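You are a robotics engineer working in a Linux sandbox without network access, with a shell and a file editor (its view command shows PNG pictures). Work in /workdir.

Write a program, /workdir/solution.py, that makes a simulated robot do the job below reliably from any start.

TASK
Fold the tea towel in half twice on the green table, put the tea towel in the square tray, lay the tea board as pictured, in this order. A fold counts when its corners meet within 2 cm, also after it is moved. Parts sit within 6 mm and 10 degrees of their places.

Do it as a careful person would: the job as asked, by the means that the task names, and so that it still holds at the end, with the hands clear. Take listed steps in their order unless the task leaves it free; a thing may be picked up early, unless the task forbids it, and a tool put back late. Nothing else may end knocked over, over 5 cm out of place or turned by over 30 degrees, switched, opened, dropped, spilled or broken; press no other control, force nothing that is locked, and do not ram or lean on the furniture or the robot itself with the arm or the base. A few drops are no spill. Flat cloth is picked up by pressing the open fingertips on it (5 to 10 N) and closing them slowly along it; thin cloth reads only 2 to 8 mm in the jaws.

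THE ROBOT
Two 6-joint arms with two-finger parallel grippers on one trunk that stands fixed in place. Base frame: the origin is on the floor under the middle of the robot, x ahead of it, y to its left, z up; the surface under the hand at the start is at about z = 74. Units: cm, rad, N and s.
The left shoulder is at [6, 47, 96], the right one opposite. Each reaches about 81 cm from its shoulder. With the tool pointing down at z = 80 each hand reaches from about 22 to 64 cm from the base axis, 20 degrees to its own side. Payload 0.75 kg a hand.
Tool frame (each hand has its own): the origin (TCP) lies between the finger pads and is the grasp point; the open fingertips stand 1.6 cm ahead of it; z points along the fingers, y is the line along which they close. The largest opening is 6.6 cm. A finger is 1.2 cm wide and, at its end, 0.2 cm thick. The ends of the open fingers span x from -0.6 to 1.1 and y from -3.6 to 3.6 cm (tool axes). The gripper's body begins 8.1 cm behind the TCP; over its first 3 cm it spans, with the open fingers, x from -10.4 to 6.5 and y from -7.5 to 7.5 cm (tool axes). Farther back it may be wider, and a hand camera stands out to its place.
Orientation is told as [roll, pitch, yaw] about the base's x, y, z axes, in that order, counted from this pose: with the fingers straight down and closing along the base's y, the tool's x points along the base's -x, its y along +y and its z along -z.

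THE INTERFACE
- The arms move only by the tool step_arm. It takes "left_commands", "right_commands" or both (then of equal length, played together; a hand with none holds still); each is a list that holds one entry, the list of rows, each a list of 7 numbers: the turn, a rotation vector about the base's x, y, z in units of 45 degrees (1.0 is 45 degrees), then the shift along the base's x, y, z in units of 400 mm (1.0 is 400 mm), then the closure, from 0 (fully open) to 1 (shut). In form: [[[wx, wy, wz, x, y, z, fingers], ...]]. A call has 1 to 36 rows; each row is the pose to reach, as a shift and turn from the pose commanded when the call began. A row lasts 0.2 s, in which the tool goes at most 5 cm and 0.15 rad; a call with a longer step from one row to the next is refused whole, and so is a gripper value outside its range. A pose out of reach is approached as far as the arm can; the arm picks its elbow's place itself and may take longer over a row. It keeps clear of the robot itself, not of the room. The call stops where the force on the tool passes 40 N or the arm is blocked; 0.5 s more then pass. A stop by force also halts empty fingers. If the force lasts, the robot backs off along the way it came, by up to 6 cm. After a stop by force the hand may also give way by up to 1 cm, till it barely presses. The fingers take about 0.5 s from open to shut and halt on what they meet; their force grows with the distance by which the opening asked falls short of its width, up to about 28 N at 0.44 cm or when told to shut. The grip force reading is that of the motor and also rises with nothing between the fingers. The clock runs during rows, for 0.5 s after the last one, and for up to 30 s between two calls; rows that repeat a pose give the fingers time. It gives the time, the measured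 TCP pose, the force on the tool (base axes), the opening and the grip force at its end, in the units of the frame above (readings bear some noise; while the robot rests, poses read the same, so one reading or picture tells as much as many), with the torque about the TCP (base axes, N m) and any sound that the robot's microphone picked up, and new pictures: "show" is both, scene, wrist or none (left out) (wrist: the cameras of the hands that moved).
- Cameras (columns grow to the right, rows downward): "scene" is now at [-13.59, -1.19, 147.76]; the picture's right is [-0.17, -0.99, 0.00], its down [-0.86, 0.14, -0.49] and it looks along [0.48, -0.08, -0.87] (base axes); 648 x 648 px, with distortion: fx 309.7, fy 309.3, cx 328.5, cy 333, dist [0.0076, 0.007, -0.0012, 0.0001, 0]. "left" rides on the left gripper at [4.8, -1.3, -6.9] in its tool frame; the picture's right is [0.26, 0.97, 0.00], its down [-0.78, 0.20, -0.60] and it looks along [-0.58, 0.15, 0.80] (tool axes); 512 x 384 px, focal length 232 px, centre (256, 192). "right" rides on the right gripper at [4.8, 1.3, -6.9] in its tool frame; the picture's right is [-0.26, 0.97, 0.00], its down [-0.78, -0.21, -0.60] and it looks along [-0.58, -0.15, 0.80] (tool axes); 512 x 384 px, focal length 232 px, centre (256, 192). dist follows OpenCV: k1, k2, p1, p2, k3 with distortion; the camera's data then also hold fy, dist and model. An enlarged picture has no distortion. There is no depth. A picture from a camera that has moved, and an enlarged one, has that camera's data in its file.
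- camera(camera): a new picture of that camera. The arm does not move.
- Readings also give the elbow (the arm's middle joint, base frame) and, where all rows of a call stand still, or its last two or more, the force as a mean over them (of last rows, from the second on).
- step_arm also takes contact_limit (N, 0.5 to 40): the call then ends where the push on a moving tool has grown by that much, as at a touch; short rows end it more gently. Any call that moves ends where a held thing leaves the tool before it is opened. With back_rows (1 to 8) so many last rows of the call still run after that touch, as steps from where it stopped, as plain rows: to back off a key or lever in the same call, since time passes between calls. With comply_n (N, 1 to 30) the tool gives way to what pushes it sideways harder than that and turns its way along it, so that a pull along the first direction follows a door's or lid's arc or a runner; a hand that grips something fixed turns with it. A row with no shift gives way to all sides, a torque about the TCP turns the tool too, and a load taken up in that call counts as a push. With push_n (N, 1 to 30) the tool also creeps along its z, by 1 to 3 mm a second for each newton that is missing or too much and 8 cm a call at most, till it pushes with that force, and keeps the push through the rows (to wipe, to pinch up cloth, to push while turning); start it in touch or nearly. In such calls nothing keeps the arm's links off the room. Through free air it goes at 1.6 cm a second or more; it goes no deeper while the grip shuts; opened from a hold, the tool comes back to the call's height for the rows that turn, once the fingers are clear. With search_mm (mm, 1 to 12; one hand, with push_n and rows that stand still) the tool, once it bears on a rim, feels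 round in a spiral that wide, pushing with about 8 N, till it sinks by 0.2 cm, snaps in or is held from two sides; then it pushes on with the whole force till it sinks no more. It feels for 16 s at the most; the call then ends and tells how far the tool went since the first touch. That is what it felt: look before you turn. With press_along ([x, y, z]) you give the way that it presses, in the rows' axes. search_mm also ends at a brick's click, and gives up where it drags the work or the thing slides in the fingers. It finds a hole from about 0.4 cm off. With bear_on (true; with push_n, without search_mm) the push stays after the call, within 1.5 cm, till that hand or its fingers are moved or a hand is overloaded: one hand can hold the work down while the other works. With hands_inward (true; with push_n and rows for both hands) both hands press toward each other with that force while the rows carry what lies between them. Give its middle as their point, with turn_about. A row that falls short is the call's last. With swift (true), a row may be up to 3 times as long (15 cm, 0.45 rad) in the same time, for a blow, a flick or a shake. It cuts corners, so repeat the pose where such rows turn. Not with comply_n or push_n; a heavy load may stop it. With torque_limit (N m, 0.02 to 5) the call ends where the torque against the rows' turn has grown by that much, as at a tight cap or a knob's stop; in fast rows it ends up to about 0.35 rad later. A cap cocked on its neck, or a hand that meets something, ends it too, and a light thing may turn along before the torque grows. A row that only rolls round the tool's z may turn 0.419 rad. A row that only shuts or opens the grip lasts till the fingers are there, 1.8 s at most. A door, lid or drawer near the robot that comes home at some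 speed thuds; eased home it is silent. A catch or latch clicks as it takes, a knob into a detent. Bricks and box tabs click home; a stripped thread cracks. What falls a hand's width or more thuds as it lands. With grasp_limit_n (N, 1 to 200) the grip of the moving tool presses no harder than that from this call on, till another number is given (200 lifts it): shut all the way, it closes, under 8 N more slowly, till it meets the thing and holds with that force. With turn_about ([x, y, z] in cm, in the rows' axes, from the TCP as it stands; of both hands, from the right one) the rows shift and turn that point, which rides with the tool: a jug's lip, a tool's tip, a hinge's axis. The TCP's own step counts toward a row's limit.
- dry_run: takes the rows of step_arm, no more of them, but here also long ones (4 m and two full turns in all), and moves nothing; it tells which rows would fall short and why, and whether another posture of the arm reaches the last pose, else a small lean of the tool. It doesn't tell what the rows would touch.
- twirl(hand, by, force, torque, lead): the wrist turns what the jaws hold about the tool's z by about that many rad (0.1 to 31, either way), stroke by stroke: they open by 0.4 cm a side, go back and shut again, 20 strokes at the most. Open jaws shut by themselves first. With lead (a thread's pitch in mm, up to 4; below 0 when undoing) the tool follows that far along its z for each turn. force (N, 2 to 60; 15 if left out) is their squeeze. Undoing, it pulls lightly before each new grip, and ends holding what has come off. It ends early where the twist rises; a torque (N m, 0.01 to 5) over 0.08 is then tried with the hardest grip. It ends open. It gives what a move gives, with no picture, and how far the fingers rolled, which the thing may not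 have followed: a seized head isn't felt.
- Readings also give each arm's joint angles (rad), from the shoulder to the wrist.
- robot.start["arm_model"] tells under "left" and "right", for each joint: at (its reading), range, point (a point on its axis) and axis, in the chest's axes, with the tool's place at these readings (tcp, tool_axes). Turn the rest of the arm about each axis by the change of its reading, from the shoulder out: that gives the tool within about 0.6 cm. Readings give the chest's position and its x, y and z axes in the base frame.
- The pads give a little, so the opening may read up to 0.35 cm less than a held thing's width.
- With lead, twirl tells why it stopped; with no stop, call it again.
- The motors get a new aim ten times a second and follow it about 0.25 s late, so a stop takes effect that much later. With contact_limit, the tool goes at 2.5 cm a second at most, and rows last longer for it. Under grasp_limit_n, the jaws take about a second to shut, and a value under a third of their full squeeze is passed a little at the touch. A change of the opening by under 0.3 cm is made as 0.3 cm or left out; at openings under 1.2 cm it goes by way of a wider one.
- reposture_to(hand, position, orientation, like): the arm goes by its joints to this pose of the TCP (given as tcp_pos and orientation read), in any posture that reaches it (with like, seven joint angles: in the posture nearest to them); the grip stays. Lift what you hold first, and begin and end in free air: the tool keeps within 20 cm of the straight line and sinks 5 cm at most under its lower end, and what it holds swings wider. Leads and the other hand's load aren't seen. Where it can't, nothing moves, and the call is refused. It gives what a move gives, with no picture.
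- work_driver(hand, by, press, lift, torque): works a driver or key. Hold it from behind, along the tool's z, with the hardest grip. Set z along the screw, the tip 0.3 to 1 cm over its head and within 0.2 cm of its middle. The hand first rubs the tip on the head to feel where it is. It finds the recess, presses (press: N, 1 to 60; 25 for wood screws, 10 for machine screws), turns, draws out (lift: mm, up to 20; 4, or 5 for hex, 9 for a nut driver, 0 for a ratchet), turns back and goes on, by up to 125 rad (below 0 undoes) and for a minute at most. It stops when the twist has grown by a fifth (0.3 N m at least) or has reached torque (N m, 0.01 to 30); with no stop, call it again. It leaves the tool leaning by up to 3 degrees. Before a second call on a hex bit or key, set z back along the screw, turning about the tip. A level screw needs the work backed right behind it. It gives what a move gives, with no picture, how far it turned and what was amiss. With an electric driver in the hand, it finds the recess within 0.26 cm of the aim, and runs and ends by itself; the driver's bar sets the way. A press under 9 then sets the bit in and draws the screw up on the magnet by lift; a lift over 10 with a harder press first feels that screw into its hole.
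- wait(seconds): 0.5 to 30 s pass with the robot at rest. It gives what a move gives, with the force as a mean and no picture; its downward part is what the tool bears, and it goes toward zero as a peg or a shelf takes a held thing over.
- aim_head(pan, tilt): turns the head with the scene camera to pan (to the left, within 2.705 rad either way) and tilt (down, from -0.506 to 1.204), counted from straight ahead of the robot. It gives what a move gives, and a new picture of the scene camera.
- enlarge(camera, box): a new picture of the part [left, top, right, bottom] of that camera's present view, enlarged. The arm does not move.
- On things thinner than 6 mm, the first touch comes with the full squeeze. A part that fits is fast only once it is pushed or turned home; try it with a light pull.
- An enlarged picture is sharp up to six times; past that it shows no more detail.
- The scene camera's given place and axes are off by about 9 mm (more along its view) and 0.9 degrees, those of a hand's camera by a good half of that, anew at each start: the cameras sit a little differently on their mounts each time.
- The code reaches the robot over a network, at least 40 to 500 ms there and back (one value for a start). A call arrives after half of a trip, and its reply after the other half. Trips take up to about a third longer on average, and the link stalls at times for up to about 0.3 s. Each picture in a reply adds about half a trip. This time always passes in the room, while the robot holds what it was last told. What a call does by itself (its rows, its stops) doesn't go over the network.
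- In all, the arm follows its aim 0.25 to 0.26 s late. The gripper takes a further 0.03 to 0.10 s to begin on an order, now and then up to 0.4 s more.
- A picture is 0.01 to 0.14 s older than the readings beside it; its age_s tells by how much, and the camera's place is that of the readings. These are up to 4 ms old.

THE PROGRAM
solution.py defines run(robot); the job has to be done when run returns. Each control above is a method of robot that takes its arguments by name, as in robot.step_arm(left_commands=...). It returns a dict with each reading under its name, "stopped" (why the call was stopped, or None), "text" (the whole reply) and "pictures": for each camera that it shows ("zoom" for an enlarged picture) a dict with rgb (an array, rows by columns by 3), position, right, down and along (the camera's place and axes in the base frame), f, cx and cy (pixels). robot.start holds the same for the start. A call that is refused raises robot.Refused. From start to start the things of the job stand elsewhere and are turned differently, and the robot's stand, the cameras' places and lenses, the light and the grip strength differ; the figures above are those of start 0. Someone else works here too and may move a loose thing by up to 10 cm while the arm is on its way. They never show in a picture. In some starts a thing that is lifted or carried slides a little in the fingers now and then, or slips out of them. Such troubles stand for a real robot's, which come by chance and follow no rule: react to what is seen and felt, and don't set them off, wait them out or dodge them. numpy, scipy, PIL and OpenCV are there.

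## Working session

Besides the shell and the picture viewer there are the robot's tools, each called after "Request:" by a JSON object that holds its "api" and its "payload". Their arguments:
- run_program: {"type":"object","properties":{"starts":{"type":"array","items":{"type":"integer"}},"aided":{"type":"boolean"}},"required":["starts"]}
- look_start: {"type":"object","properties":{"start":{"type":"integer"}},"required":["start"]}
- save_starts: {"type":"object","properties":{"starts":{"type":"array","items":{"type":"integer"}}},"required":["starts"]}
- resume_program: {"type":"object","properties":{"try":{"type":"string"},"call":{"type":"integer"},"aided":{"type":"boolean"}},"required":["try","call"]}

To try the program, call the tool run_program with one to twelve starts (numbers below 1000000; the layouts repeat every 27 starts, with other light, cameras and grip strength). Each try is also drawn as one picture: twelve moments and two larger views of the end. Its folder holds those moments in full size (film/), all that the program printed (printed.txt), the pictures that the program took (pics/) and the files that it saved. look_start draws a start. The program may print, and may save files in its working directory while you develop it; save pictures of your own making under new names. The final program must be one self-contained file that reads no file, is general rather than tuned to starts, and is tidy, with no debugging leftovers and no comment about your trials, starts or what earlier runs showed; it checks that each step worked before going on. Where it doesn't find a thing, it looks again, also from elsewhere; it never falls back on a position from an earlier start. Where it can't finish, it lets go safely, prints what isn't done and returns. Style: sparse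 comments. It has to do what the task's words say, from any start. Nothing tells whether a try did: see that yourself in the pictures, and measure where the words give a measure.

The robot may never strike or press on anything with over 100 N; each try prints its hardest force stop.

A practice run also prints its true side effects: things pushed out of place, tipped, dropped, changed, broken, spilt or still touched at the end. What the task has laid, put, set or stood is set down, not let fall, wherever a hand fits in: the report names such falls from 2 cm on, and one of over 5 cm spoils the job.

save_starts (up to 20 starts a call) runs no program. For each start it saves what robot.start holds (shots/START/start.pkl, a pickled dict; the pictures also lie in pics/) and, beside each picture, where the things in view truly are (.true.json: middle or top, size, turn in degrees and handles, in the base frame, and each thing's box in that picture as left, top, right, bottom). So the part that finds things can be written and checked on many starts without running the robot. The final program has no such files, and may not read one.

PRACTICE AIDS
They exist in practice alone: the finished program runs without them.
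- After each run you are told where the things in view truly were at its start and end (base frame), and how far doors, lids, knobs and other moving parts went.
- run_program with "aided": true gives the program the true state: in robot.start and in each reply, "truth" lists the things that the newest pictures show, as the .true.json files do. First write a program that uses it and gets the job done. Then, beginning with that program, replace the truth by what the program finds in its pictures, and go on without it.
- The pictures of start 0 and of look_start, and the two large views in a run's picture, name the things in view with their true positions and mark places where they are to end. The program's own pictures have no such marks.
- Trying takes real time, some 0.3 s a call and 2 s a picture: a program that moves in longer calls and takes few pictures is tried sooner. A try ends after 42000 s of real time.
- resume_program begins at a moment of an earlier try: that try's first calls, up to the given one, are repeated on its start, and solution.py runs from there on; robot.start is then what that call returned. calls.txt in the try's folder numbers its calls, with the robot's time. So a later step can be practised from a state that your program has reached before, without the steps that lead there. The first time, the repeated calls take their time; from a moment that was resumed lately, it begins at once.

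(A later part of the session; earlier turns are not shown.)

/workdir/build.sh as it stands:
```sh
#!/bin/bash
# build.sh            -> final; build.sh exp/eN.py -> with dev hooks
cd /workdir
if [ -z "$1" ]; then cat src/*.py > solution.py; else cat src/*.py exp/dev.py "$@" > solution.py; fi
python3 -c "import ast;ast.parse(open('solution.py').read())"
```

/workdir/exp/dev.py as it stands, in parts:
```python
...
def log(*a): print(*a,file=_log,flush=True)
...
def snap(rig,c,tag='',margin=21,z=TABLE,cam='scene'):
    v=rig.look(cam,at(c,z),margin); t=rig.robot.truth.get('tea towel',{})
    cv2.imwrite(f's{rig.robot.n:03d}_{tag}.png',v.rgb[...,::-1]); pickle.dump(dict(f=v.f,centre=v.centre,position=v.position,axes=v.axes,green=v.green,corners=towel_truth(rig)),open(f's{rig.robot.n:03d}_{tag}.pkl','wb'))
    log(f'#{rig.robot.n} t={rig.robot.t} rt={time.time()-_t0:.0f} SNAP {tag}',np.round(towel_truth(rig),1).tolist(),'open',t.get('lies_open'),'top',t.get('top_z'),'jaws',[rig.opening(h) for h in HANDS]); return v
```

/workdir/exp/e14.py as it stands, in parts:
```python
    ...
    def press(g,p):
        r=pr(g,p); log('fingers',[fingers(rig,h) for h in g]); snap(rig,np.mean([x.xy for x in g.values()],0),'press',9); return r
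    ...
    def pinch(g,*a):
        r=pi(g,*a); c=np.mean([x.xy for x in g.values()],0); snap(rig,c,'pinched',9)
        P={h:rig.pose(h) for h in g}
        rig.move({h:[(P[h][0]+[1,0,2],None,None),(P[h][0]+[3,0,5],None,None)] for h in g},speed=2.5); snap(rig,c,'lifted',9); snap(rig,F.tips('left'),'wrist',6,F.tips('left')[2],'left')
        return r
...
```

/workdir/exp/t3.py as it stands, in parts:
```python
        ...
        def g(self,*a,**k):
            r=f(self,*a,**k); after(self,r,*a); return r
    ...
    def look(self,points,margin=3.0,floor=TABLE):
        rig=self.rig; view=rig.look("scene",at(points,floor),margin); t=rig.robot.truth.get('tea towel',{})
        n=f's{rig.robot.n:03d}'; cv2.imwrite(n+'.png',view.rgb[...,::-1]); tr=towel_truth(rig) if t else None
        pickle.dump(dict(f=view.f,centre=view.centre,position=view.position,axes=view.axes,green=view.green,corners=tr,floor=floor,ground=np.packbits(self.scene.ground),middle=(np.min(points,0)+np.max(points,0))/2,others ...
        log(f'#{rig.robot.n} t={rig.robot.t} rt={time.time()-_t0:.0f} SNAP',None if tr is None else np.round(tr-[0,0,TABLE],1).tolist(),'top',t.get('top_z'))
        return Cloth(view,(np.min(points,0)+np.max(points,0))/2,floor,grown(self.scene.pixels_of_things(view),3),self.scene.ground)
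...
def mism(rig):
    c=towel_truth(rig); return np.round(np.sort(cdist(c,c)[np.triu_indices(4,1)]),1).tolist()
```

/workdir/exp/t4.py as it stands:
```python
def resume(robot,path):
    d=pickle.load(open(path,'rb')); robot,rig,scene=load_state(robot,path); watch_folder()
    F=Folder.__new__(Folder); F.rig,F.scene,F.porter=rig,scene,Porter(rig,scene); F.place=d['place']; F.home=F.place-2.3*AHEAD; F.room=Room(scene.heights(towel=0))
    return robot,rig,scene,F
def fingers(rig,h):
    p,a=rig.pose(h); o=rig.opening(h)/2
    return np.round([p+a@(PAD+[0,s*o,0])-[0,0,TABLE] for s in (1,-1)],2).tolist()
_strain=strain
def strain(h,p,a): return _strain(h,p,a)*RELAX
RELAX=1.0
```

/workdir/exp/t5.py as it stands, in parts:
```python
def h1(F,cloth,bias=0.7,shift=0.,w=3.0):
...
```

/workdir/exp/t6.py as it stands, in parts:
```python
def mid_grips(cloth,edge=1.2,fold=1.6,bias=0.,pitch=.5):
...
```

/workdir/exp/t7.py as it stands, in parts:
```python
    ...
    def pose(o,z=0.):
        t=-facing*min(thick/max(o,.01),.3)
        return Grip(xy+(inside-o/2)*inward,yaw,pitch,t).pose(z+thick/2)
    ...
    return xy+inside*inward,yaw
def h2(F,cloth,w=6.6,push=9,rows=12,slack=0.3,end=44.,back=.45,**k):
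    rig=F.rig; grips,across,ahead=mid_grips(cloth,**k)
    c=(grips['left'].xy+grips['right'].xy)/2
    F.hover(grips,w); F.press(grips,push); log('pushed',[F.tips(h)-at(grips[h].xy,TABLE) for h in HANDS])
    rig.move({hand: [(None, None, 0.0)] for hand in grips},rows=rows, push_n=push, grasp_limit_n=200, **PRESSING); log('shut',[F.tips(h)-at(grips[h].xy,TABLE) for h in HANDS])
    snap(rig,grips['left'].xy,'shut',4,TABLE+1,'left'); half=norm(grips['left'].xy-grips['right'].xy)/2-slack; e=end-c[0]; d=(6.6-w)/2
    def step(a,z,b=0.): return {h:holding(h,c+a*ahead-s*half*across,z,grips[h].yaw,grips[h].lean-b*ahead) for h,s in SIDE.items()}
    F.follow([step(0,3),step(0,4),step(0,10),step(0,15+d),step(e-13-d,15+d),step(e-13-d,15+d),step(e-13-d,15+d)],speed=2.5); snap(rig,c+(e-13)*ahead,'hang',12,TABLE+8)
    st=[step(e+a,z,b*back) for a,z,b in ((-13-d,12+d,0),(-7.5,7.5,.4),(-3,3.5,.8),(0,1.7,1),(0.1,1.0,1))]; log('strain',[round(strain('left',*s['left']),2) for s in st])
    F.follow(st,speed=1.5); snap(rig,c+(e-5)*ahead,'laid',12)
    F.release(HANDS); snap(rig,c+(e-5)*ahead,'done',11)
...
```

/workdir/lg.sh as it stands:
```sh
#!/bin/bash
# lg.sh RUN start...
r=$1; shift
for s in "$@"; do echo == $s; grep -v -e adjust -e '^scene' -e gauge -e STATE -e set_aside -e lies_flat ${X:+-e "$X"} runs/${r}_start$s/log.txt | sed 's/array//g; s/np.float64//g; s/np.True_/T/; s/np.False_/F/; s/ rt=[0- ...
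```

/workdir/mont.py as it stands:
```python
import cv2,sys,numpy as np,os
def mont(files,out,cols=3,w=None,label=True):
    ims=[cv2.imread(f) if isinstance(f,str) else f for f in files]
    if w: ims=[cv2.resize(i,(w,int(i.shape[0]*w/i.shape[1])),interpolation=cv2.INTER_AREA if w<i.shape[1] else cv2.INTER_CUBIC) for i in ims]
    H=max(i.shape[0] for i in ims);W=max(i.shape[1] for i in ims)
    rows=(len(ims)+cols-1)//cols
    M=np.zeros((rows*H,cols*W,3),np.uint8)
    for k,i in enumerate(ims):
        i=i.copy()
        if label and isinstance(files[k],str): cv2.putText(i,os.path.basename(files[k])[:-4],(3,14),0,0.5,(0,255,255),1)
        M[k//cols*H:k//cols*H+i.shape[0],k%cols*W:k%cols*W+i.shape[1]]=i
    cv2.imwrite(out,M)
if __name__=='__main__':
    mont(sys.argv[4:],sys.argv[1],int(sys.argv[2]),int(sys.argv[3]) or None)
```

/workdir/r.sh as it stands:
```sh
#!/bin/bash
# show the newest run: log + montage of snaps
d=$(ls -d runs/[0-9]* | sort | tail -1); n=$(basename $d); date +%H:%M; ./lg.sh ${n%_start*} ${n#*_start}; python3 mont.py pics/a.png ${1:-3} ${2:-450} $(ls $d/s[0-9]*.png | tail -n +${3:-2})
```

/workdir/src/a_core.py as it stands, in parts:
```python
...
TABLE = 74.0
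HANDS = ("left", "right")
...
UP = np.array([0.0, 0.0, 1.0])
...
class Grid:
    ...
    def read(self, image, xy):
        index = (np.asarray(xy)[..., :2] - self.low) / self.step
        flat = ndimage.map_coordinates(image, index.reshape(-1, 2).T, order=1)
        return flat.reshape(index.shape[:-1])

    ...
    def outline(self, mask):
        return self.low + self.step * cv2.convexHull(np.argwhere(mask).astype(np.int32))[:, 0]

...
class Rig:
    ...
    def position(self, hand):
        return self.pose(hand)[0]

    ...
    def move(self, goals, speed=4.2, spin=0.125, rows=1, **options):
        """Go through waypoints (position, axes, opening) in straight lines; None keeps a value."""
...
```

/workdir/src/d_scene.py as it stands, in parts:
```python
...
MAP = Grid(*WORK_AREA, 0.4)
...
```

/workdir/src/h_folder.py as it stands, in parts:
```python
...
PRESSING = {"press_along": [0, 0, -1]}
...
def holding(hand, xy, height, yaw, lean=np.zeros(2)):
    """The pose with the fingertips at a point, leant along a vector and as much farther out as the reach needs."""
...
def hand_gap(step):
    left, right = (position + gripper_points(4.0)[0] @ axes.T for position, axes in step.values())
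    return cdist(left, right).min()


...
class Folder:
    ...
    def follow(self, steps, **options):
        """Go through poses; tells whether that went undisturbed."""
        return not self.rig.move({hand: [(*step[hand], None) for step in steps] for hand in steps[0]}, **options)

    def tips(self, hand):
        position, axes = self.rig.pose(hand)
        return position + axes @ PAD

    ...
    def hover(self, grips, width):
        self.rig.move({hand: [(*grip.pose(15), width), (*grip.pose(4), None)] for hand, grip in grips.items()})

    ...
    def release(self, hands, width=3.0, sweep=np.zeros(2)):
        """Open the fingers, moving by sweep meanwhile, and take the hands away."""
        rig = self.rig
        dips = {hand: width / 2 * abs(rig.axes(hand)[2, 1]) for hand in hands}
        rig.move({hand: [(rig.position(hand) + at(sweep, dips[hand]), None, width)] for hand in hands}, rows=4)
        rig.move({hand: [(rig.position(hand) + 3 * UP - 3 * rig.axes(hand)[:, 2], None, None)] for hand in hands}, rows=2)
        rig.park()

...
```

View /workdir/pics/a.png

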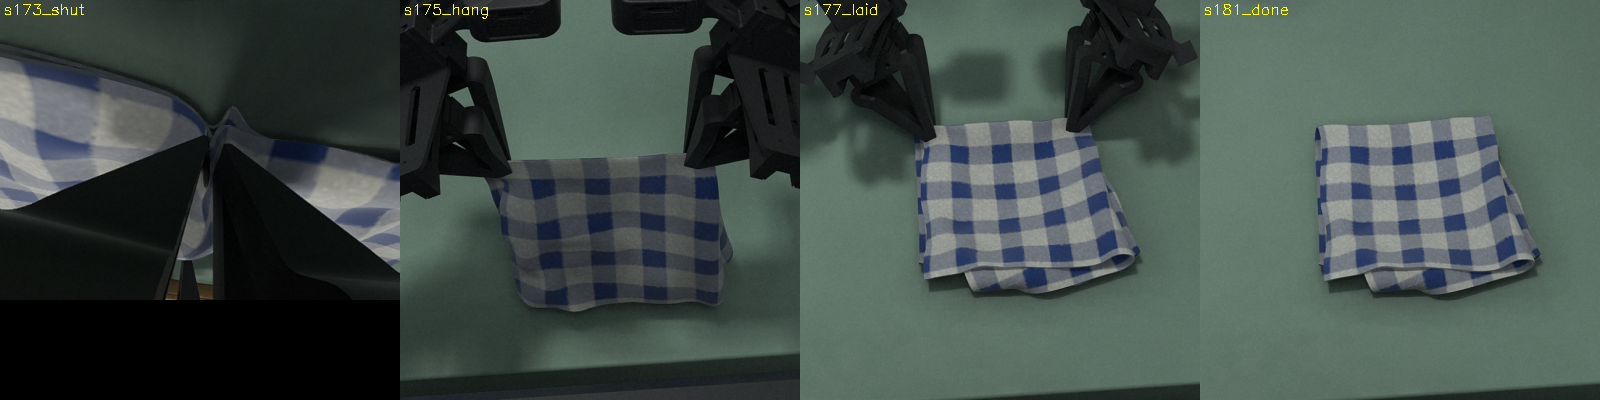

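```bash
cd /workdir; cat > exp/e19.py <<'EOF'
SRC='/workdir/runs/032_start14/h1.pkl'
def run(robot):
    robot,rig,scene,F=resume(robot,SRC)
    try:
        cl=F.look(MAP.outline(scene.towel)); grips,across,ahead=mid_grips(cl,bias=-.2)
        F.hover(grips,4.6); F.press(grips,9); xy=grips['left'].xy
        snap(rig,xy,'o',4,TABLE+1,'left')
        for o in (3.4,2.3,1.4,0.75):
            rig.move({hand: [(None, None, o)] for hand in grips},rows=3, push_n=9, grasp_limit_n=200, **PRESSING); log(fingers(rig,'left'),rig.reading['left_grip_force']); snap(rig,xy,f'o{o}',4,TABLE+1,'left')
        rig.move({h:[(rig.position(h)+5*UP,None,None)] for h in HANDS},speed=2); snap(rig,xy,'up',5,TABLE+5,'left')
        rig.move({h:[(rig.position(h)+11*UP,None,None)] for h in HANDS},speed=2); snap(rig,xy,'up',7,TABLE+15,'left'); snap(rig,xy-[0,6],'up',12,TABLE+8)
    except Exception: log(traceback.format_exc()); print('crash')
EOF
./build.sh exp/t3.py exp/t4.py exp/t6.py exp/t7.py exp/e19.py
```

```text
(no output)
```

Request:
{"api": "resume_program", "payload": {"try": "032_start14", "call": 166, "aided": true}}

```text
start 14: the program ran to its end; ended at 331 s after 19 calls; force stops 0; side effects: none; picture: runs/043_start14/film.png
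truly, at the start (base frame, cm): tea towel middle [50.2, -4.2, 75.9], its own corners [[45.4, 4.7, 74.1], [46.4, -7.1, 74.1], [57.8, -11.8, 74.1], [59.2, 6.2, 74.1]], 34% lying open; green table top [58.8, 25.0, 74.0], turned 90.0 degrees; basket top [56.6, 32.5, 74.5], turned -88.0 degrees; bamboo tea board middle [43.8, -33.5, 75.1], turned -90.0 degrees; cup stand middle [32.3, 32.2, 74.6], turned -50.0 degrees; celadon cup middle [33.9, 41.7, 76.0], turned 36.0 degrees; cup stand middle [35.4, 7.7, 74.6], turned -57.0 degrees; celadon cup middle [41.1, 33.1, 76.0], turned -87.0 degrees; cup stand middle [28.7, 20.9, 74.6], turned -93.0 degrees; celadon cup middle [50.2, 12.7, 76.0], turned 129.0 degrees; small clay pot middle [72.6, -35.0, 76.8], turned 148.0 degrees; steel infuser middle [64.6, 11.3, 75.8], turned 162.0 degrees; clay lid middle [51.5, -14.4, 75.5], turned 83.0 degrees; square tray middle [56.6, 32.5, 75.5], turned -88.0 degrees; thumb nut middle [35.8, 48.0, 74.5], turned -90.0 degrees; circuit board middle [43.8, 50.5, 75.0], turned -90.0 degrees
truly, at the end (base frame, cm): tea towel middle [41.9, -0.7, 74.5], its own corners [[28.7, 5.0, 74.1], [55.2, 4.9, 74.1], [54.4, 5.6, 74.1], [29.2, 5.2, 74.3]], 45% lying open; green table top [58.8, 25.0, 74.0], turned 90.0 degrees; basket top [56.6, 32.5, 74.5], turned -88.0 degrees; bamboo tea board middle [43.8, -33.5, 75.1], turned -90.0 degrees; cup stand middle [32.3, 32.2, 74.6], turned -50.0 degrees; celadon cup middle [33.9, 41.7, 76.0], turned 36.0 degrees; cup stand middle [36.4, 23.7, 74.6], turned -47.0 degrees; celadon cup middle [41.1, 33.1, 76.0], turned -87.0 degrees; cup stand middle [28.7, 20.9, 74.6], turned -93.0 degrees; celadon cup middle [41.6, 40.5, 76.0], turned 129.0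 degrees; small clay pot middle [72.6, -35.0, 76.8], turned 148.0 degrees; steel infuser middle [64.6, 11.3, 75.8], turned 162.0 degrees; clay lid middle [63.5, -40.7, 75.5], turned 54.0 degrees; square tray middle [56.6, 32.5, 75.5], turned -88.0 degrees; tea set leaflet middle [81.7, 5.4, 87.3], turned -89.0 degrees
```

```bash
cd /workdir; ./r.sh 4 400 2
```

```text
07:00
== 14
#167 t=309.9 SNAP [[26.4, 6.2, 0.1], [55.0, 6.0, 0.1], [55.0, 6.4, 0.2], [26.5, 6.3, 0.2]] top 75.0
left middle [40.93 6.71] [41.03 6.7 ]
right middle [40.97 -7.49] [41.07 -7.5 ]
#172 t=318.5 SNAP o [[26.6, 6.2, 74.1], [55.1, 6.1, 74.1], [55.1, 6.5, 74.2], [26.8, 6.3, 74.2]] open 0.5 top 75.0 jaws [4.64, 4.57]
[[42.68, 4.83, 0.41], [39.31, 4.8, 0.38]] 1.1
#174 t=320.9 SNAP o3.4 [[27.3, 5.9, 74.1], [54.8, 6.3, 74.1], [54.6, 6.7, 74.1], [27.4, 6.0, 74.2]] open 0.47 top 75.5 jaws [3.37, 3.28]
[[42.19, 4.76, 0.4], [39.94, 4.74, 0.36]] 1.6
#176 t=322.5 SNAP o2.3 [[28.0, 6.0, 74.1], [54.6, 6.2, 74.1], [53.9, 6.8, 74.1], [28.0, 6.1, 74.2]] open 0.46 top 76.4 jaws [2.25, 2.23]
 [call 177 stopped] stopped in row 3 (right hand): the held thing left the tool; the commanded pose is now the
[[41.78, 4.71, 0.4], [40.45, 4.69, 0.38]] 1.1
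#178 t=324.2 SNAP o1.4 [[28.5, 6.3, 74.1], [54.1, 6.4, 74.1], [53.4, 7.1, 74.1], [28.6, 6.3, 74.3]] open 0.45 top 76.6 jaws [1.33, 1.39]
[[41.99, 4.21, 0.42], [41.25, 4.2, 0.4]] 0.0
#180 t=326.7 SNAP o0.75 [[28.8, 6.4, 74.1], [54.5, 6.2, 74.1], [54.0, 6.8, 74.1], [29.0, 6.5, 74.3]] open 0.44 top 76.8 jaws [0.74, 0.77]
#182 t=328.2 SNAP up [[28.0, 5.9, 74.1], [54.5, 5.7, 74.1], [53.8, 6.4, 74.1], [28.5, 6.0, 74.3]] open 0.45 top 79.2 jaws [0.74, 0.77]
#184 t=330.2 SNAP up [[28.0, 5.0, 74.1], [54.5, 4.9, 74.1], [53.7, 5.6, 74.1], [28.5, 5.2, 74.3]] open 0.45 top 77.4 jaws [0.74, 0.76]
#185 t=330.2 SNAP up [[28.0, 5.0, 74.1], [54.5, 4.9, 74.1], [53.7, 5.6, 74.1], [28.5, 5.2, 74.3]] open 0.45 top 77.4 jaws [0.74, 0.76]
```

View /workdir/pics/a.png

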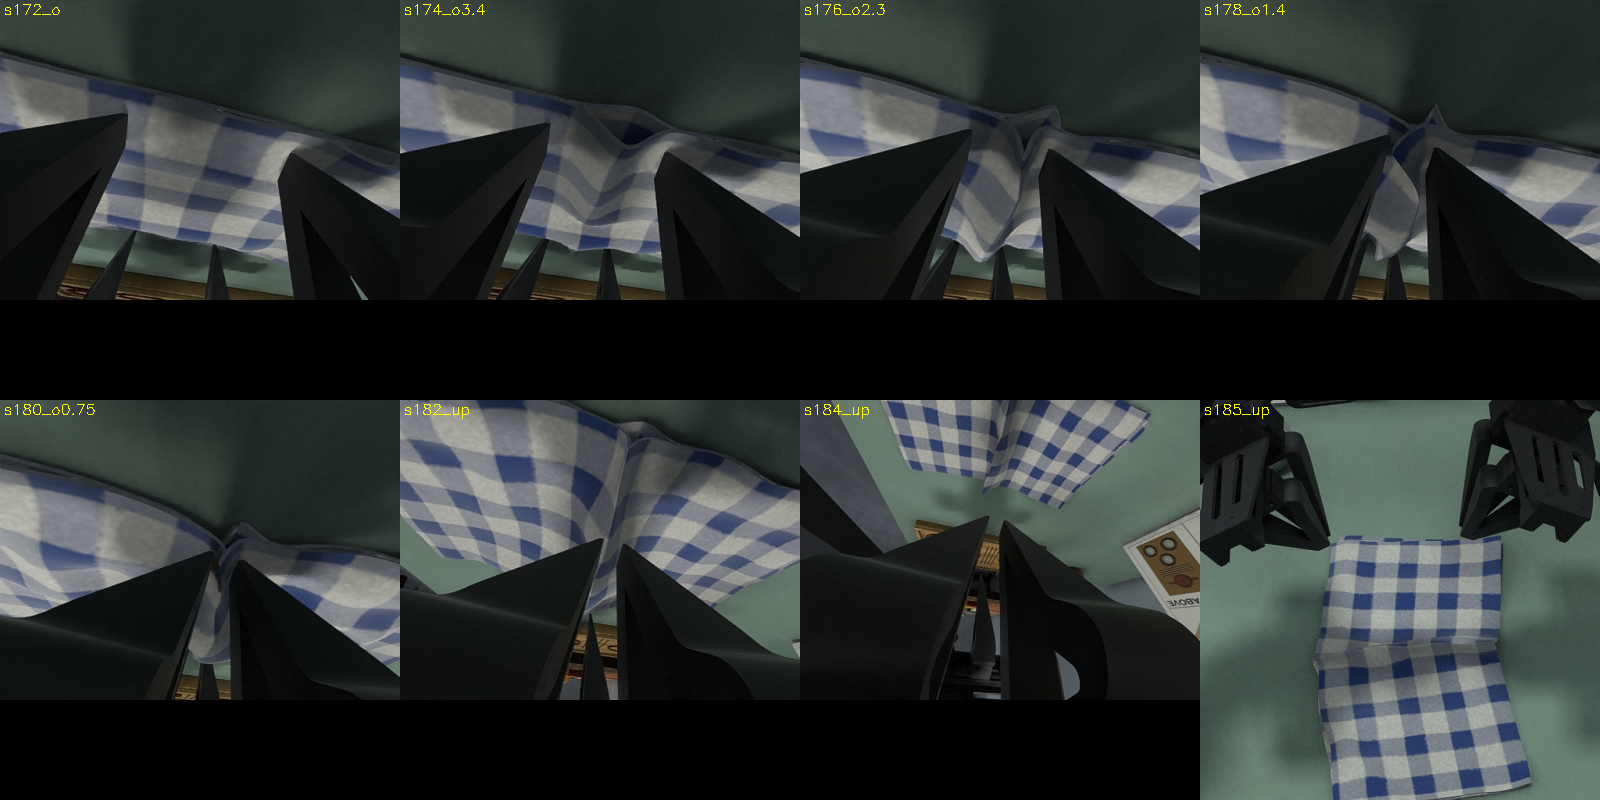

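```bash
cd /workdir
python3 - <<'EOF'
s=open('/workdir/exp/t7.py').read()
s=s.replace("""    rig.move({hand: [(None, None, 0.0)] for hand in grips},rows=rows, push_n=push, grasp_limit_n=200, **PRESSING); log('shut',""","""    rig.move({hand: [(None, None, stop)] for hand in grips},rows=rows, push_n=push, grasp_limit_n=200, **PRESSING); snap(rig,grips['left'].xy,'part',4,TABLE+1,'left')
    rig.move({hand: [(rig.position(hand)+rise*UP, None, None)] for hand in grips},rows=3); snap(rig,grips['left'].xy,'rise',4,TABLE+1,'left')
    rig.move({hand: [(None, None, 0.0)] for hand in grips},rows=4); log('shut',""")
s=s.replace("end=44.,back=.45,**k)","end=44.,back=.45,stop=1.5,rise=.5,**k)")
open('/workdir/exp/t7.py','w').write(s)
EOF
cat > exp/e18.py <<'EOF'
SRC='/workdir/runs/032_start14/h1.pkl'
def run(robot):
    robot,rig,scene,F=resume(robot,SRC)
    try:
        cl=F.look(MAP.outline(scene.towel)); h2(F,cl,rows=9); print(mism(rig))
    except Exception: log(traceback.format_exc()); print('crash')
EOF
./build.sh exp/t3.py exp/t4.py exp/t6.py exp/t7.py exp/e18.py
```

```text
(no output)
```

Request:
{"api": "resume_program", "payload": {"try": "032_start14", "call": 166, "aided": true}}

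```text
start 14: the program ran to its end; ended at 342 s after 19 calls; force stops 0; side effects: none; picture: runs/044_start14/film.png
truly, at the start (base frame, cm): tea towel middle [50.2, -4.2, 75.9], its own corners [[45.4, 4.7, 74.1], [46.4, -7.1, 74.1], [57.8, -11.8, 74.1], [59.2, 6.2, 74.1]], 34% lying open; green table top [58.8, 25.0, 74.0], turned 90.0 degrees; basket top [56.6, 32.5, 74.5], turned -88.0 degrees; bamboo tea board middle [43.8, -33.5, 75.1], turned -90.0 degrees; cup stand middle [32.3, 32.2, 74.6], turned -50.0 degrees; celadon cup middle [33.9, 41.7, 76.0], turned 36.0 degrees; cup stand middle [35.4, 7.7, 74.6], turned -57.0 degrees; celadon cup middle [41.1, 33.1, 76.0], turned -87.0 degrees; cup stand middle [28.7, 20.9, 74.6], turned -93.0 degrees; celadon cup middle [50.2, 12.7, 76.0], turned 129.0 degrees; small clay pot middle [72.6, -35.0, 76.8], turned 148.0 degrees; steel infuser middle [64.6, 11.3, 75.8], turned 162.0 degrees; clay lid middle [51.5, -14.4, 75.5], turned 83.0 degrees; square tray middle [56.6, 32.5, 75.5], turned -88.0 degrees; thumb nut middle [35.8, 48.0, 74.5], turned -90.0 degrees; circuit board middle [43.8, 50.5, 75.0], turned -90.0 degrees
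truly, at the end (base frame, cm): tea towel middle [40.1, -0.3, 74.4], its own corners [[33.3, 6.4, 74.1], [31.9, 4.9, 74.3], [34.3, 6.6, 74.1], [33.3, 6.3, 74.3]], 27% lying open; green table top [58.8, 25.0, 74.0], turned 90.0 degrees; basket top [56.6, 32.5, 74.5], turned -88.0 degrees; bamboo tea board middle [43.8, -33.5, 75.1], turned -90.0 degrees; cup stand middle [32.3, 32.2, 74.6], turned -50.0 degrees; celadon cup middle [33.9, 41.7, 76.0], turned 36.0 degrees; cup stand middle [36.4, 23.7, 74.6], turned -47.0 degrees; celadon cup middle [41.1, 33.1, 76.0], turned -87.0 degrees; cup stand middle [28.7, 20.9, 74.6], turned -93.0 degrees; celadon cup middle [41.6, 40.5, 76.0], turned 129.0 degrees; small clay pot middle [72.6, -35.0, 76.8], turned 148.0 degrees; steel infuser middle [64.6, 11.3, 75.8], turned 162.0 degrees; clay lid middle [63.5, -40.7, 75.5], turned 54.0 degrees; thumb nut middle [30.8, 48.0, 74.5], turned -90.0 degrees; thumb nut middle [35.8, 48.0, 74.5], turned -90.0 degrees; thumb nut middle [30.8, 53.0, 74.5], turned -90.0 degrees
[0.2, 1.0, 1.1, 2.0, 2.1, 2.9]
```

```bash
cd /workdir; ./r.sh 3 400 2
```

```text
07:06
== 14
#167 t=309.9 SNAP [[26.4, 6.2, 0.1], [55.0, 6.0, 0.1], [55.0, 6.4, 0.2], [26.5, 6.3, 0.2]] top 75.0
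left middle [40.93 6.71] [41.03 6.7 ]
right middle [40.97 -7.49] [41.07 -7.5 ]
pushed [([ 0.03, -0.15, 0.37]), ([0.23, 0.25, 0.37])]
#173 t=323.0 SNAP part [[29.2, 6.3, 74.1], [52.6, 6.6, 74.1], [52.4, 7.0, 74.1], [29.2, 6.3, 74.3]] open 0.41 top 77.0 jaws [1.4, 1.33]
#175 t=324.9 SNAP rise [[29.1, 6.3, 74.1], [52.6, 6.3, 74.1], [52.3, 6.8, 74.1], [29.1, 6.4, 74.3]] open 0.43 top 76.8 jaws [1.33, 1.6]
 [call 176 stopped] stopped in row 3 (right hand): the held thing left the tool; the commanded pose is now the
shut [([-0.16, -0.1 , 0.43]), ([-0. , -0.01, 0.44])]
#177 t=327.1 SNAP shut [[29.1, 6.1, 74.1], [52.5, 5.9, 74.1], [52.3, 6.4, 74.1], [29.1, 6.1, 74.3]] open 0.42 top 77.0 jaws [1.1, 0.49]
#179 t=330.7 SNAP hang [[29.2, 6.6, 75.7], [31.0, 5.0, 74.1], [30.6, 6.5, 75.5], [28.7, 6.5, 76.1]] open 0.07 top 89.6 jaws [0.45, 0.49]
strain [0.0, 0.0, 0.0, (0.48), (0.51)]
#181 t=334.5 SNAP laid [[32.7, 6.5, 74.1], [31.3, 4.9, 74.3], [33.7, 6.6, 74.1], [32.7, 6.3, 74.3]] open 0.24 top 77.5 jaws [0.43, 0.47]
#185 t=341.7 SNAP done [[32.6, 6.4, 74.1], [31.2, 4.9, 74.3], [33.6, 6.6, 74.1], [32.6, 6.3, 74.3]] open 0.27 top 76.0 jaws [6.41, 6.43]
```

View /workdir/pics/a.png

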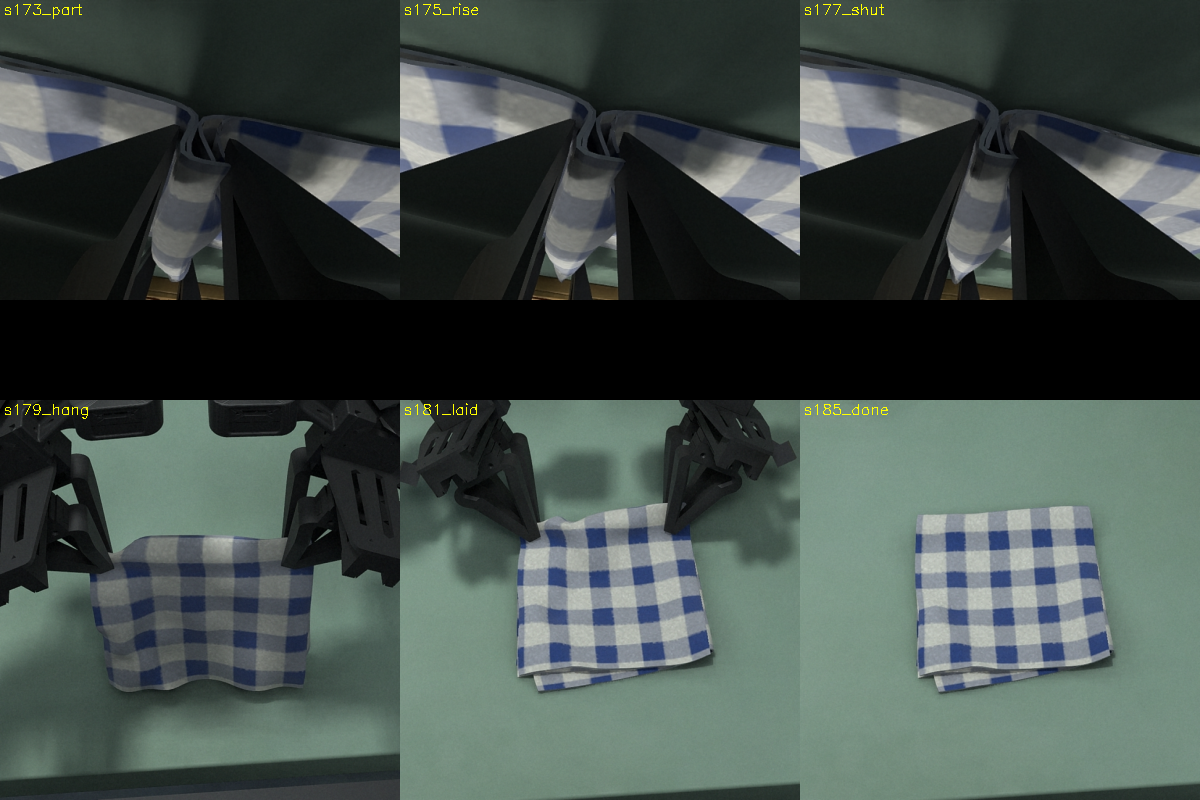

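```bash
cd /workdir; python3 - <<'EOF'
s=open('/workdir/exp/t7.py').read()
s=s.replace("""    rig.move({hand: [(rig.position(hand)+rise*UP, None, None)] for hand in grips},rows=3); snap(rig,grips['left'].xy,'rise',4,TABLE+1,'left')
    rig.move({hand: [(None, None, 0.0)] for hand in grips},rows=4); log('shut',""","""    rig.move({hand: [(None, None, 0.0)] for hand in grips},rows=3, push_n=push, **PRESSING); log('shut',""")
open('/workdir/exp/t7.py','w').write(s)
EOF
sed -i 's/h2(F,cl,rows=9)/h2(F,cl,w=5.7,rows=8,bias=-1.05,stop=1.8)/' exp/e18.py
./build.sh exp/t3.py exp/t4.py exp/t6.py exp/t7.py exp/e18.py
```

```text
(no output)
```

Request:
{"api": "resume_program", "payload": {"try": "032_start14", "call": 166, "aided": true}}

```text
start 14: the program ran to its end; ended at 339 s after 17 calls; force stops 0; side effects: none; picture: runs/045_start14/film.png
truly, at the start (base frame, cm): tea towel middle [50.2, -4.2, 75.9], its own corners [[45.4, 4.7, 74.1], [46.4, -7.1, 74.1], [57.8, -11.8, 74.1], [59.2, 6.2, 74.1]], 34% lying open; green table top [58.8, 25.0, 74.0], turned 90.0 degrees; basket top [56.6, 32.5, 74.5], turned -88.0 degrees; bamboo tea board middle [43.8, -33.5, 75.1], turned -90.0 degrees; cup stand middle [32.3, 32.2, 74.6], turned -50.0 degrees; celadon cup middle [33.9, 41.7, 76.0], turned 36.0 degrees; cup stand middle [35.4, 7.7, 74.6], turned -57.0 degrees; celadon cup middle [41.1, 33.1, 76.0], turned -87.0 degrees; cup stand middle [28.7, 20.9, 74.6], turned -93.0 degrees; celadon cup middle [50.2, 12.7, 76.0], turned 129.0 degrees; small clay pot middle [72.6, -35.0, 76.8], turned 148.0 degrees; steel infuser middle [64.6, 11.3, 75.8], turned 162.0 degrees; clay lid middle [51.5, -14.4, 75.5], turned 83.0 degrees; square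 tray middle [56.6, 32.5, 75.5], turned -88.0 degrees; thumb nut middle [35.8, 48.0, 74.5], turned -90.0 degrees; circuit board middle [43.8, 50.5, 75.0], turned -90.0 degrees
truly, at the end (base frame, cm): tea towel middle [39.1, -1.9, 74.8], its own corners [[33.0, 0.4, 74.1], [35.7, -2.1, 74.1], [33.0, 5.9, 74.6], [33.3, 6.1, 74.6]], 28% lying open; green table top [58.8, 25.0, 74.0], turned 90.0 degrees; basket top [56.6, 32.5, 74.5], turned -88.0 degrees; bamboo tea board middle [43.8, -33.5, 75.1], turned -90.0 degrees; cup stand middle [32.3, 32.2, 74.6], turned -50.0 degrees; celadon cup middle [33.9, 41.7, 76.0], turned 36.0 degrees; cup stand middle [36.4, 23.7, 74.6], turned -47.0 degrees; celadon cup middle [41.1, 33.1, 76.0], turned -87.0 degrees; cup stand middle [28.7, 20.9, 74.6], turned -93.0 degrees; celadon cup middle [41.6, 40.5, 76.0], turned 129.0 degrees; small clay pot middle [72.6, -35.0, 76.8], turned 148.0 degrees; steel infuser middle [64.6, 11.3, 75.8], turned 162.0 degrees; clay lid middle [63.5, -40.7, 75.5], turned 54.0 degrees; thumb nut middle [30.8, 48.0, 74.5], turned -90.0 degrees; thumb nut middle [35.8, 48.0, 74.5], turned -90.0 degrees; thumb nut middle [30.8, 53.0, 74.5], turned -90.0 degrees
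[0.4, 3.7, 5.5, 5.7, 8.5, 8.6]
```

```bash
cd /workdir; ./r.sh 5 330 2
```

```text
07:09
== 14
#167 t=309.9 SNAP [[26.4, 6.2, 0.1], [55.0, 6.0, 0.1], [55.0, 6.4, 0.2], [26.5, 6.3, 0.2]] top 75.0
left middle [40.93 6.71] [41.03 6.7 ]
right middle [40.97 -7.49] [41.07 -7.5 ]
pushed [([ 0.41, -0.53, 0.39]), ([0.23, 0.43, 0.39])]
#173 t=321.6 SNAP part [[28.8, 6.2, 74.1], [53.5, 5.9, 74.1], [53.4, 6.2, 74.1], [28.8, 6.2, 74.3]] open 0.42 top 76.5 jaws [1.78, 1.67]
shut [([ 0.4 , -0.86, 0.38]), ([0.33, 0.72, 0.39])]
#175 t=323.7 SNAP shut [[28.9, 6.2, 74.1], [53.5, 5.8, 74.1], [53.0, 6.3, 74.1], [28.9, 6.1, 74.3]] open 0.41 top 76.6 jaws [0.99, 0.95]
#177 t=327.5 SNAP hang [[32.3, 0.3, 74.1], [34.0, -1.9, 74.1], [30.0, 5.8, 75.0], [28.8, 5.8, 76.4]] open 0.11 top 89.7 jaws [0.95, 0.86]
strain [0.0, 0.0, 0.0, (0.48), (0.51)]
#179 t=331.7 SNAP laid [[32.2, 0.4, 74.1], [35.0, -2.1, 74.1], [32.4, 5.9, 74.7], [32.6, 6.0, 74.7]] open 0.26 top 77.8 jaws [0.95, 0.88]
#183 t=338.7 SNAP done [[32.3, 0.4, 74.1], [35.0, -2.1, 74.1], [32.3, 5.9, 74.6], [32.6, 6.1, 74.6]] open 0.28 top 77.8 jaws [6.41, 6.37]
```

View /workdir/pics/a.png

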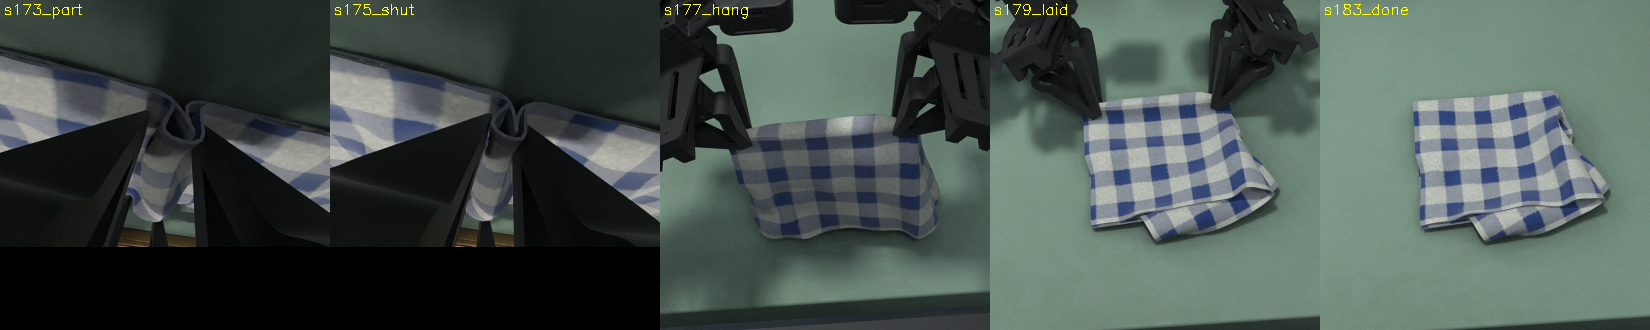

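```bash
cd /workdir
cat > exp/t8.py <<'EOF'
def h2x(F,cloth,d=3.5,lift=4.5,pull=1.5,w=3.7,pl=.65,pr=.6,inside=.7,end=44.,back=.45,slack=.3,bias=0.):
    rig=F.rig; grips,across,ahead=mid_grips(cloth,edge=0,fold=d,bias=bias); R=grips['right']; R.pitch=pr; L=grips['left']; L.pitch=pl
    F.pinch({'right':R},w)
    def hold(g,h,xy,z,b=0.): return holding(h,xy,z,g.yaw,g.lean-b*ahead)
    rt=F.tips('right')[:2]
    F.follow([{'right':hold(R,'right',rt,2)},{'right':hold(R,'right',rt+pull*across,lift)}],speed=1.5); snap(rig,L.xy+4*across,'exposed',12)
    cl=F.look(cloth.corners); near=cl.outline[(np.abs((cl.outline-L.xy)@ahead)<2)&(np.abs((cl.outline-L.xy)@across)<5)]
    off=np.median((near-L.xy)@across); log('hem moved',off); L.xy=L.xy+(off+inside)*across
    log('gap',hand_gap({'left':L.pose(),'right':rig.pose('right')}))
    F.hover({'left':L},w); F.press({'left':L},6); snap(rig,L.xy,'land',4,TABLE+1,'left')
    rig.move({'left': [(None, None, 0.0)]},rows=6, push_n=6, grasp_limit_n=200, **PRESSING); snap(rig,L.xy,'shut',4,TABLE+1,'left')
    lt=F.tips('left')[:2]-off*across+slack*across; log('lt',lt,rt); e=end-rt[0]; lt=lt+((rt-lt)@ahead)*ahead; c=(lt+rt)/2
    def step(a,z,b=0.): return {'left':hold(L,'left',lt+a*ahead,z,b),'right':hold(R,'right',rt+a*ahead,z,b)}
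    F.follow([step(0,4.5)],speed=1.5); snap(rig,c,'up',12)
    F.follow([step(0,10),step(0,16),step(e-14.5,16),step(e-14.5,16),step(e-14.5,16)],speed=2.5); snap(rig,c+(e-13)*ahead,'hang',12,TABLE+8)
    st=[step(e+a,z,b*back) for a,z,b in ((-14.5,13.5,0),(-7.5,7.5,.4),(-3,3.5,.8),(0,1.7,1),(0.1,1.0,1))]; log('strain',[round(strain('left',*s['left']),2) for s in st],[round(hand_gap(s),1) for s in st])
    F.follow(st,speed=1.5); snap(rig,c+(e-5)*ahead,'laid',12)
    F.release(HANDS); snap(rig,c+(e-5)*ahead,'done',11)
EOF
cat > exp/e18.py <<'EOF'
SRC='/workdir/runs/032_start14/h1.pkl'
def run(robot):
    robot,rig,scene,F=resume(robot,SRC)
    try:
        cl=F.look(MAP.outline(scene.towel)); h2x(F,cl,bias=-.15); print(mism(rig))
    except Exception: log(traceback.format_exc()); print('crash')
EOF
./build.sh exp/t3.py exp/t4.py exp/t6.py exp/t7.py exp/t8.py exp/e18.py
```

```text
(no output)
```

Request:
{"api": "resume_program", "payload": {"try": "032_start14", "call": 166, "aided": true}}

```text
start 14: the program ran to its end; ended at 361 s after 26 calls; force stops 0; side effects: none; picture: runs/046_start14/film.png
truly, at the start (base frame, cm): tea towel middle [50.2, -4.2, 75.9], its own corners [[45.4, 4.7, 74.1], [46.4, -7.1, 74.1], [57.8, -11.8, 74.1], [59.2, 6.2, 74.1]], 34% lying open; green table top [58.8, 25.0, 74.0], turned 90.0 degrees; basket top [56.6, 32.5, 74.5], turned -88.0 degrees; bamboo tea board middle [43.8, -33.5, 75.1], turned -90.0 degrees; cup stand middle [32.3, 32.2, 74.6], turned -50.0 degrees; celadon cup middle [33.9, 41.7, 76.0], turned 36.0 degrees; cup stand middle [35.4, 7.7, 74.6], turned -57.0 degrees; celadon cup middle [41.1, 33.1, 76.0], turned -87.0 degrees; cup stand middle [28.7, 20.9, 74.6], turned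 -93.0 degrees; celadon cup middle [50.2, 12.7, 76.0], turned 129.0 degrees; small clay pot middle [72.6, -35.0, 76.8], turned 148.0 degrees; steel infuser middle [64.6, 11.3, 75.8], turned 162.0 degrees; clay lid middle [51.5, -14.4, 75.5], turned 83.0 degrees; square tray middle [56.6, 32.5, 75.5], turned -88.0 degrees; thumb nut middle [35.8, 48.0, 74.5], turned -90.0 degrees; circuit board middle [43.8, 50.5, 75.0], turned -90.0 degrees
truly, at the end (base frame, cm): tea towel middle [40.4, 0.2, 75.0], its own corners [[33.2, 7.0, 74.1], [36.3, 6.6, 74.5], [36.9, 8.5, 74.7], [33.3, 7.1, 74.3]], 27% lying open; green table top [58.8, 25.0, 74.0], turned 90.0 degrees; basket top [56.6, 32.5, 74.5], turned -88.0 degrees; bamboo tea board middle [43.8, -33.5, 75.1], turned -90.0 degrees; cup stand middle [32.3, 32.2, 74.6], turned -50.0 degrees; celadon cup middle [33.9, 41.7, 76.0], turned 36.0 degrees; cup stand middle [36.4, 23.7, 74.6], turned -47.0 degrees; celadon cup middle [41.1, 33.1, 76.0], turned -87.0 degrees; cup stand middle [28.7, 20.9, 74.6], turned -93.0 degrees; celadon cup middle [41.6, 40.5, 76.0], turned 129.0 degrees; small clay pot middle [72.6, -35.0, 76.8], turned 148.0 degrees; steel infuser middle [64.6, 11.3, 75.8], turned 162.0 degrees; clay lid middle [63.5, -40.7, 75.5], turned 54.0 degrees; thumb nut middle [30.8, 48.0, 74.5], turned -90.0 degrees; thumb nut middle [35.8, 48.0, 74.5], turned -90.0 degrees; thumb nut middle [30.8, 53.0, 74.5], turned -90.0 degrees
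[0.2, 2.0, 3.0, 3.2, 3.9, 4.0]
```

```bash
cd /workdir; ./r.sh 4 400 2
```

```text
07:17
== 14
#167 t=309.9 SNAP [[26.4, 6.2, 0.1], [55.0, 6.0, 0.1], [55.0, 6.4, 0.2], [26.5, 6.3, 0.2]] top 75.0
left middle [40.93 6.71] [41.03 6.7 ]
right middle [40.97 -7.49] [41.07 -7.5 ]
#172 t=326.1 pinch True [('right', ([40.81, -3.99]), 90, 34, 'tip-aim', ([0.53, 0.45, 0.45]), 0.61)]
#174 t=327.5 SNAP exposed [[28.3, 4.6, 74.1], [53.0, 4.6, 74.1], [52.9, 4.9, 74.2], [28.4, 4.7, 74.2]] open 0.44 top 78.7 jaws [6.35, 0.32]
#175 t=327.5 SNAP [[28.3, 4.6, 0.1], [52.9, 4.6, 0.1], [52.9, 4.9, 0.2], [28.4, 4.7, 0.2]] top 78.7
hem moved 1.3069937377368444
gap 4.6987385544590365
#180 t=336.0 SNAP land [[28.4, 4.5, 74.1], [52.8, 4.4, 74.1], [52.7, 4.8, 74.2], [28.5, 4.6, 74.2]] open 0.43 top 78.9 jaws [3.69, 0.32]
#182 t=343.9 SNAP shut [[28.8, 4.6, 74.1], [51.9, 4.8, 74.1], [51.8, 5.1, 74.2], [28.9, 4.7, 74.2]] open 0.42 top 79.0 jaws [0.67, 0.32]
lt [40.59 5.62] [41.34 -3.54]
#184 t=345.3 SNAP up [[30.9, 6.6, 74.1], [51.6, 6.0, 74.1], [51.7, 6.4, 74.1], [31.2, 6.8, 74.2]] open 0.35 top 81.3 jaws [0.4, 0.32]
#186 t=348.7 SNAP hang [[28.3, 7.4, 78.6], [29.0, 7.0, 78.7], [29.5, 8.5, 79.5], [28.2, 7.6, 79.6]] open 0.1 top 92.7 jaws [0.4, 0.32]
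strain [0.0, 0.0, 0.0, (0.07), (0.1)] [(2.8), (2.4), (1.8), (1.5), (1.5)]
#188 t=353.2 SNAP laid [[32.8, 7.0, 74.1], [35.8, 6.4, 74.5], [36.2, 8.5, 74.7], [33.0, 7.2, 74.2]] open 0.24 top 78.5 jaws [0.4, 0.32]
#192 t=360.5 SNAP done [[32.5, 7.0, 74.1], [35.6, 6.6, 74.5], [36.2, 8.5, 74.7], [32.6, 7.1, 74.3]] open 0.27 top 77.4 jaws [6.59, 6.35]
```

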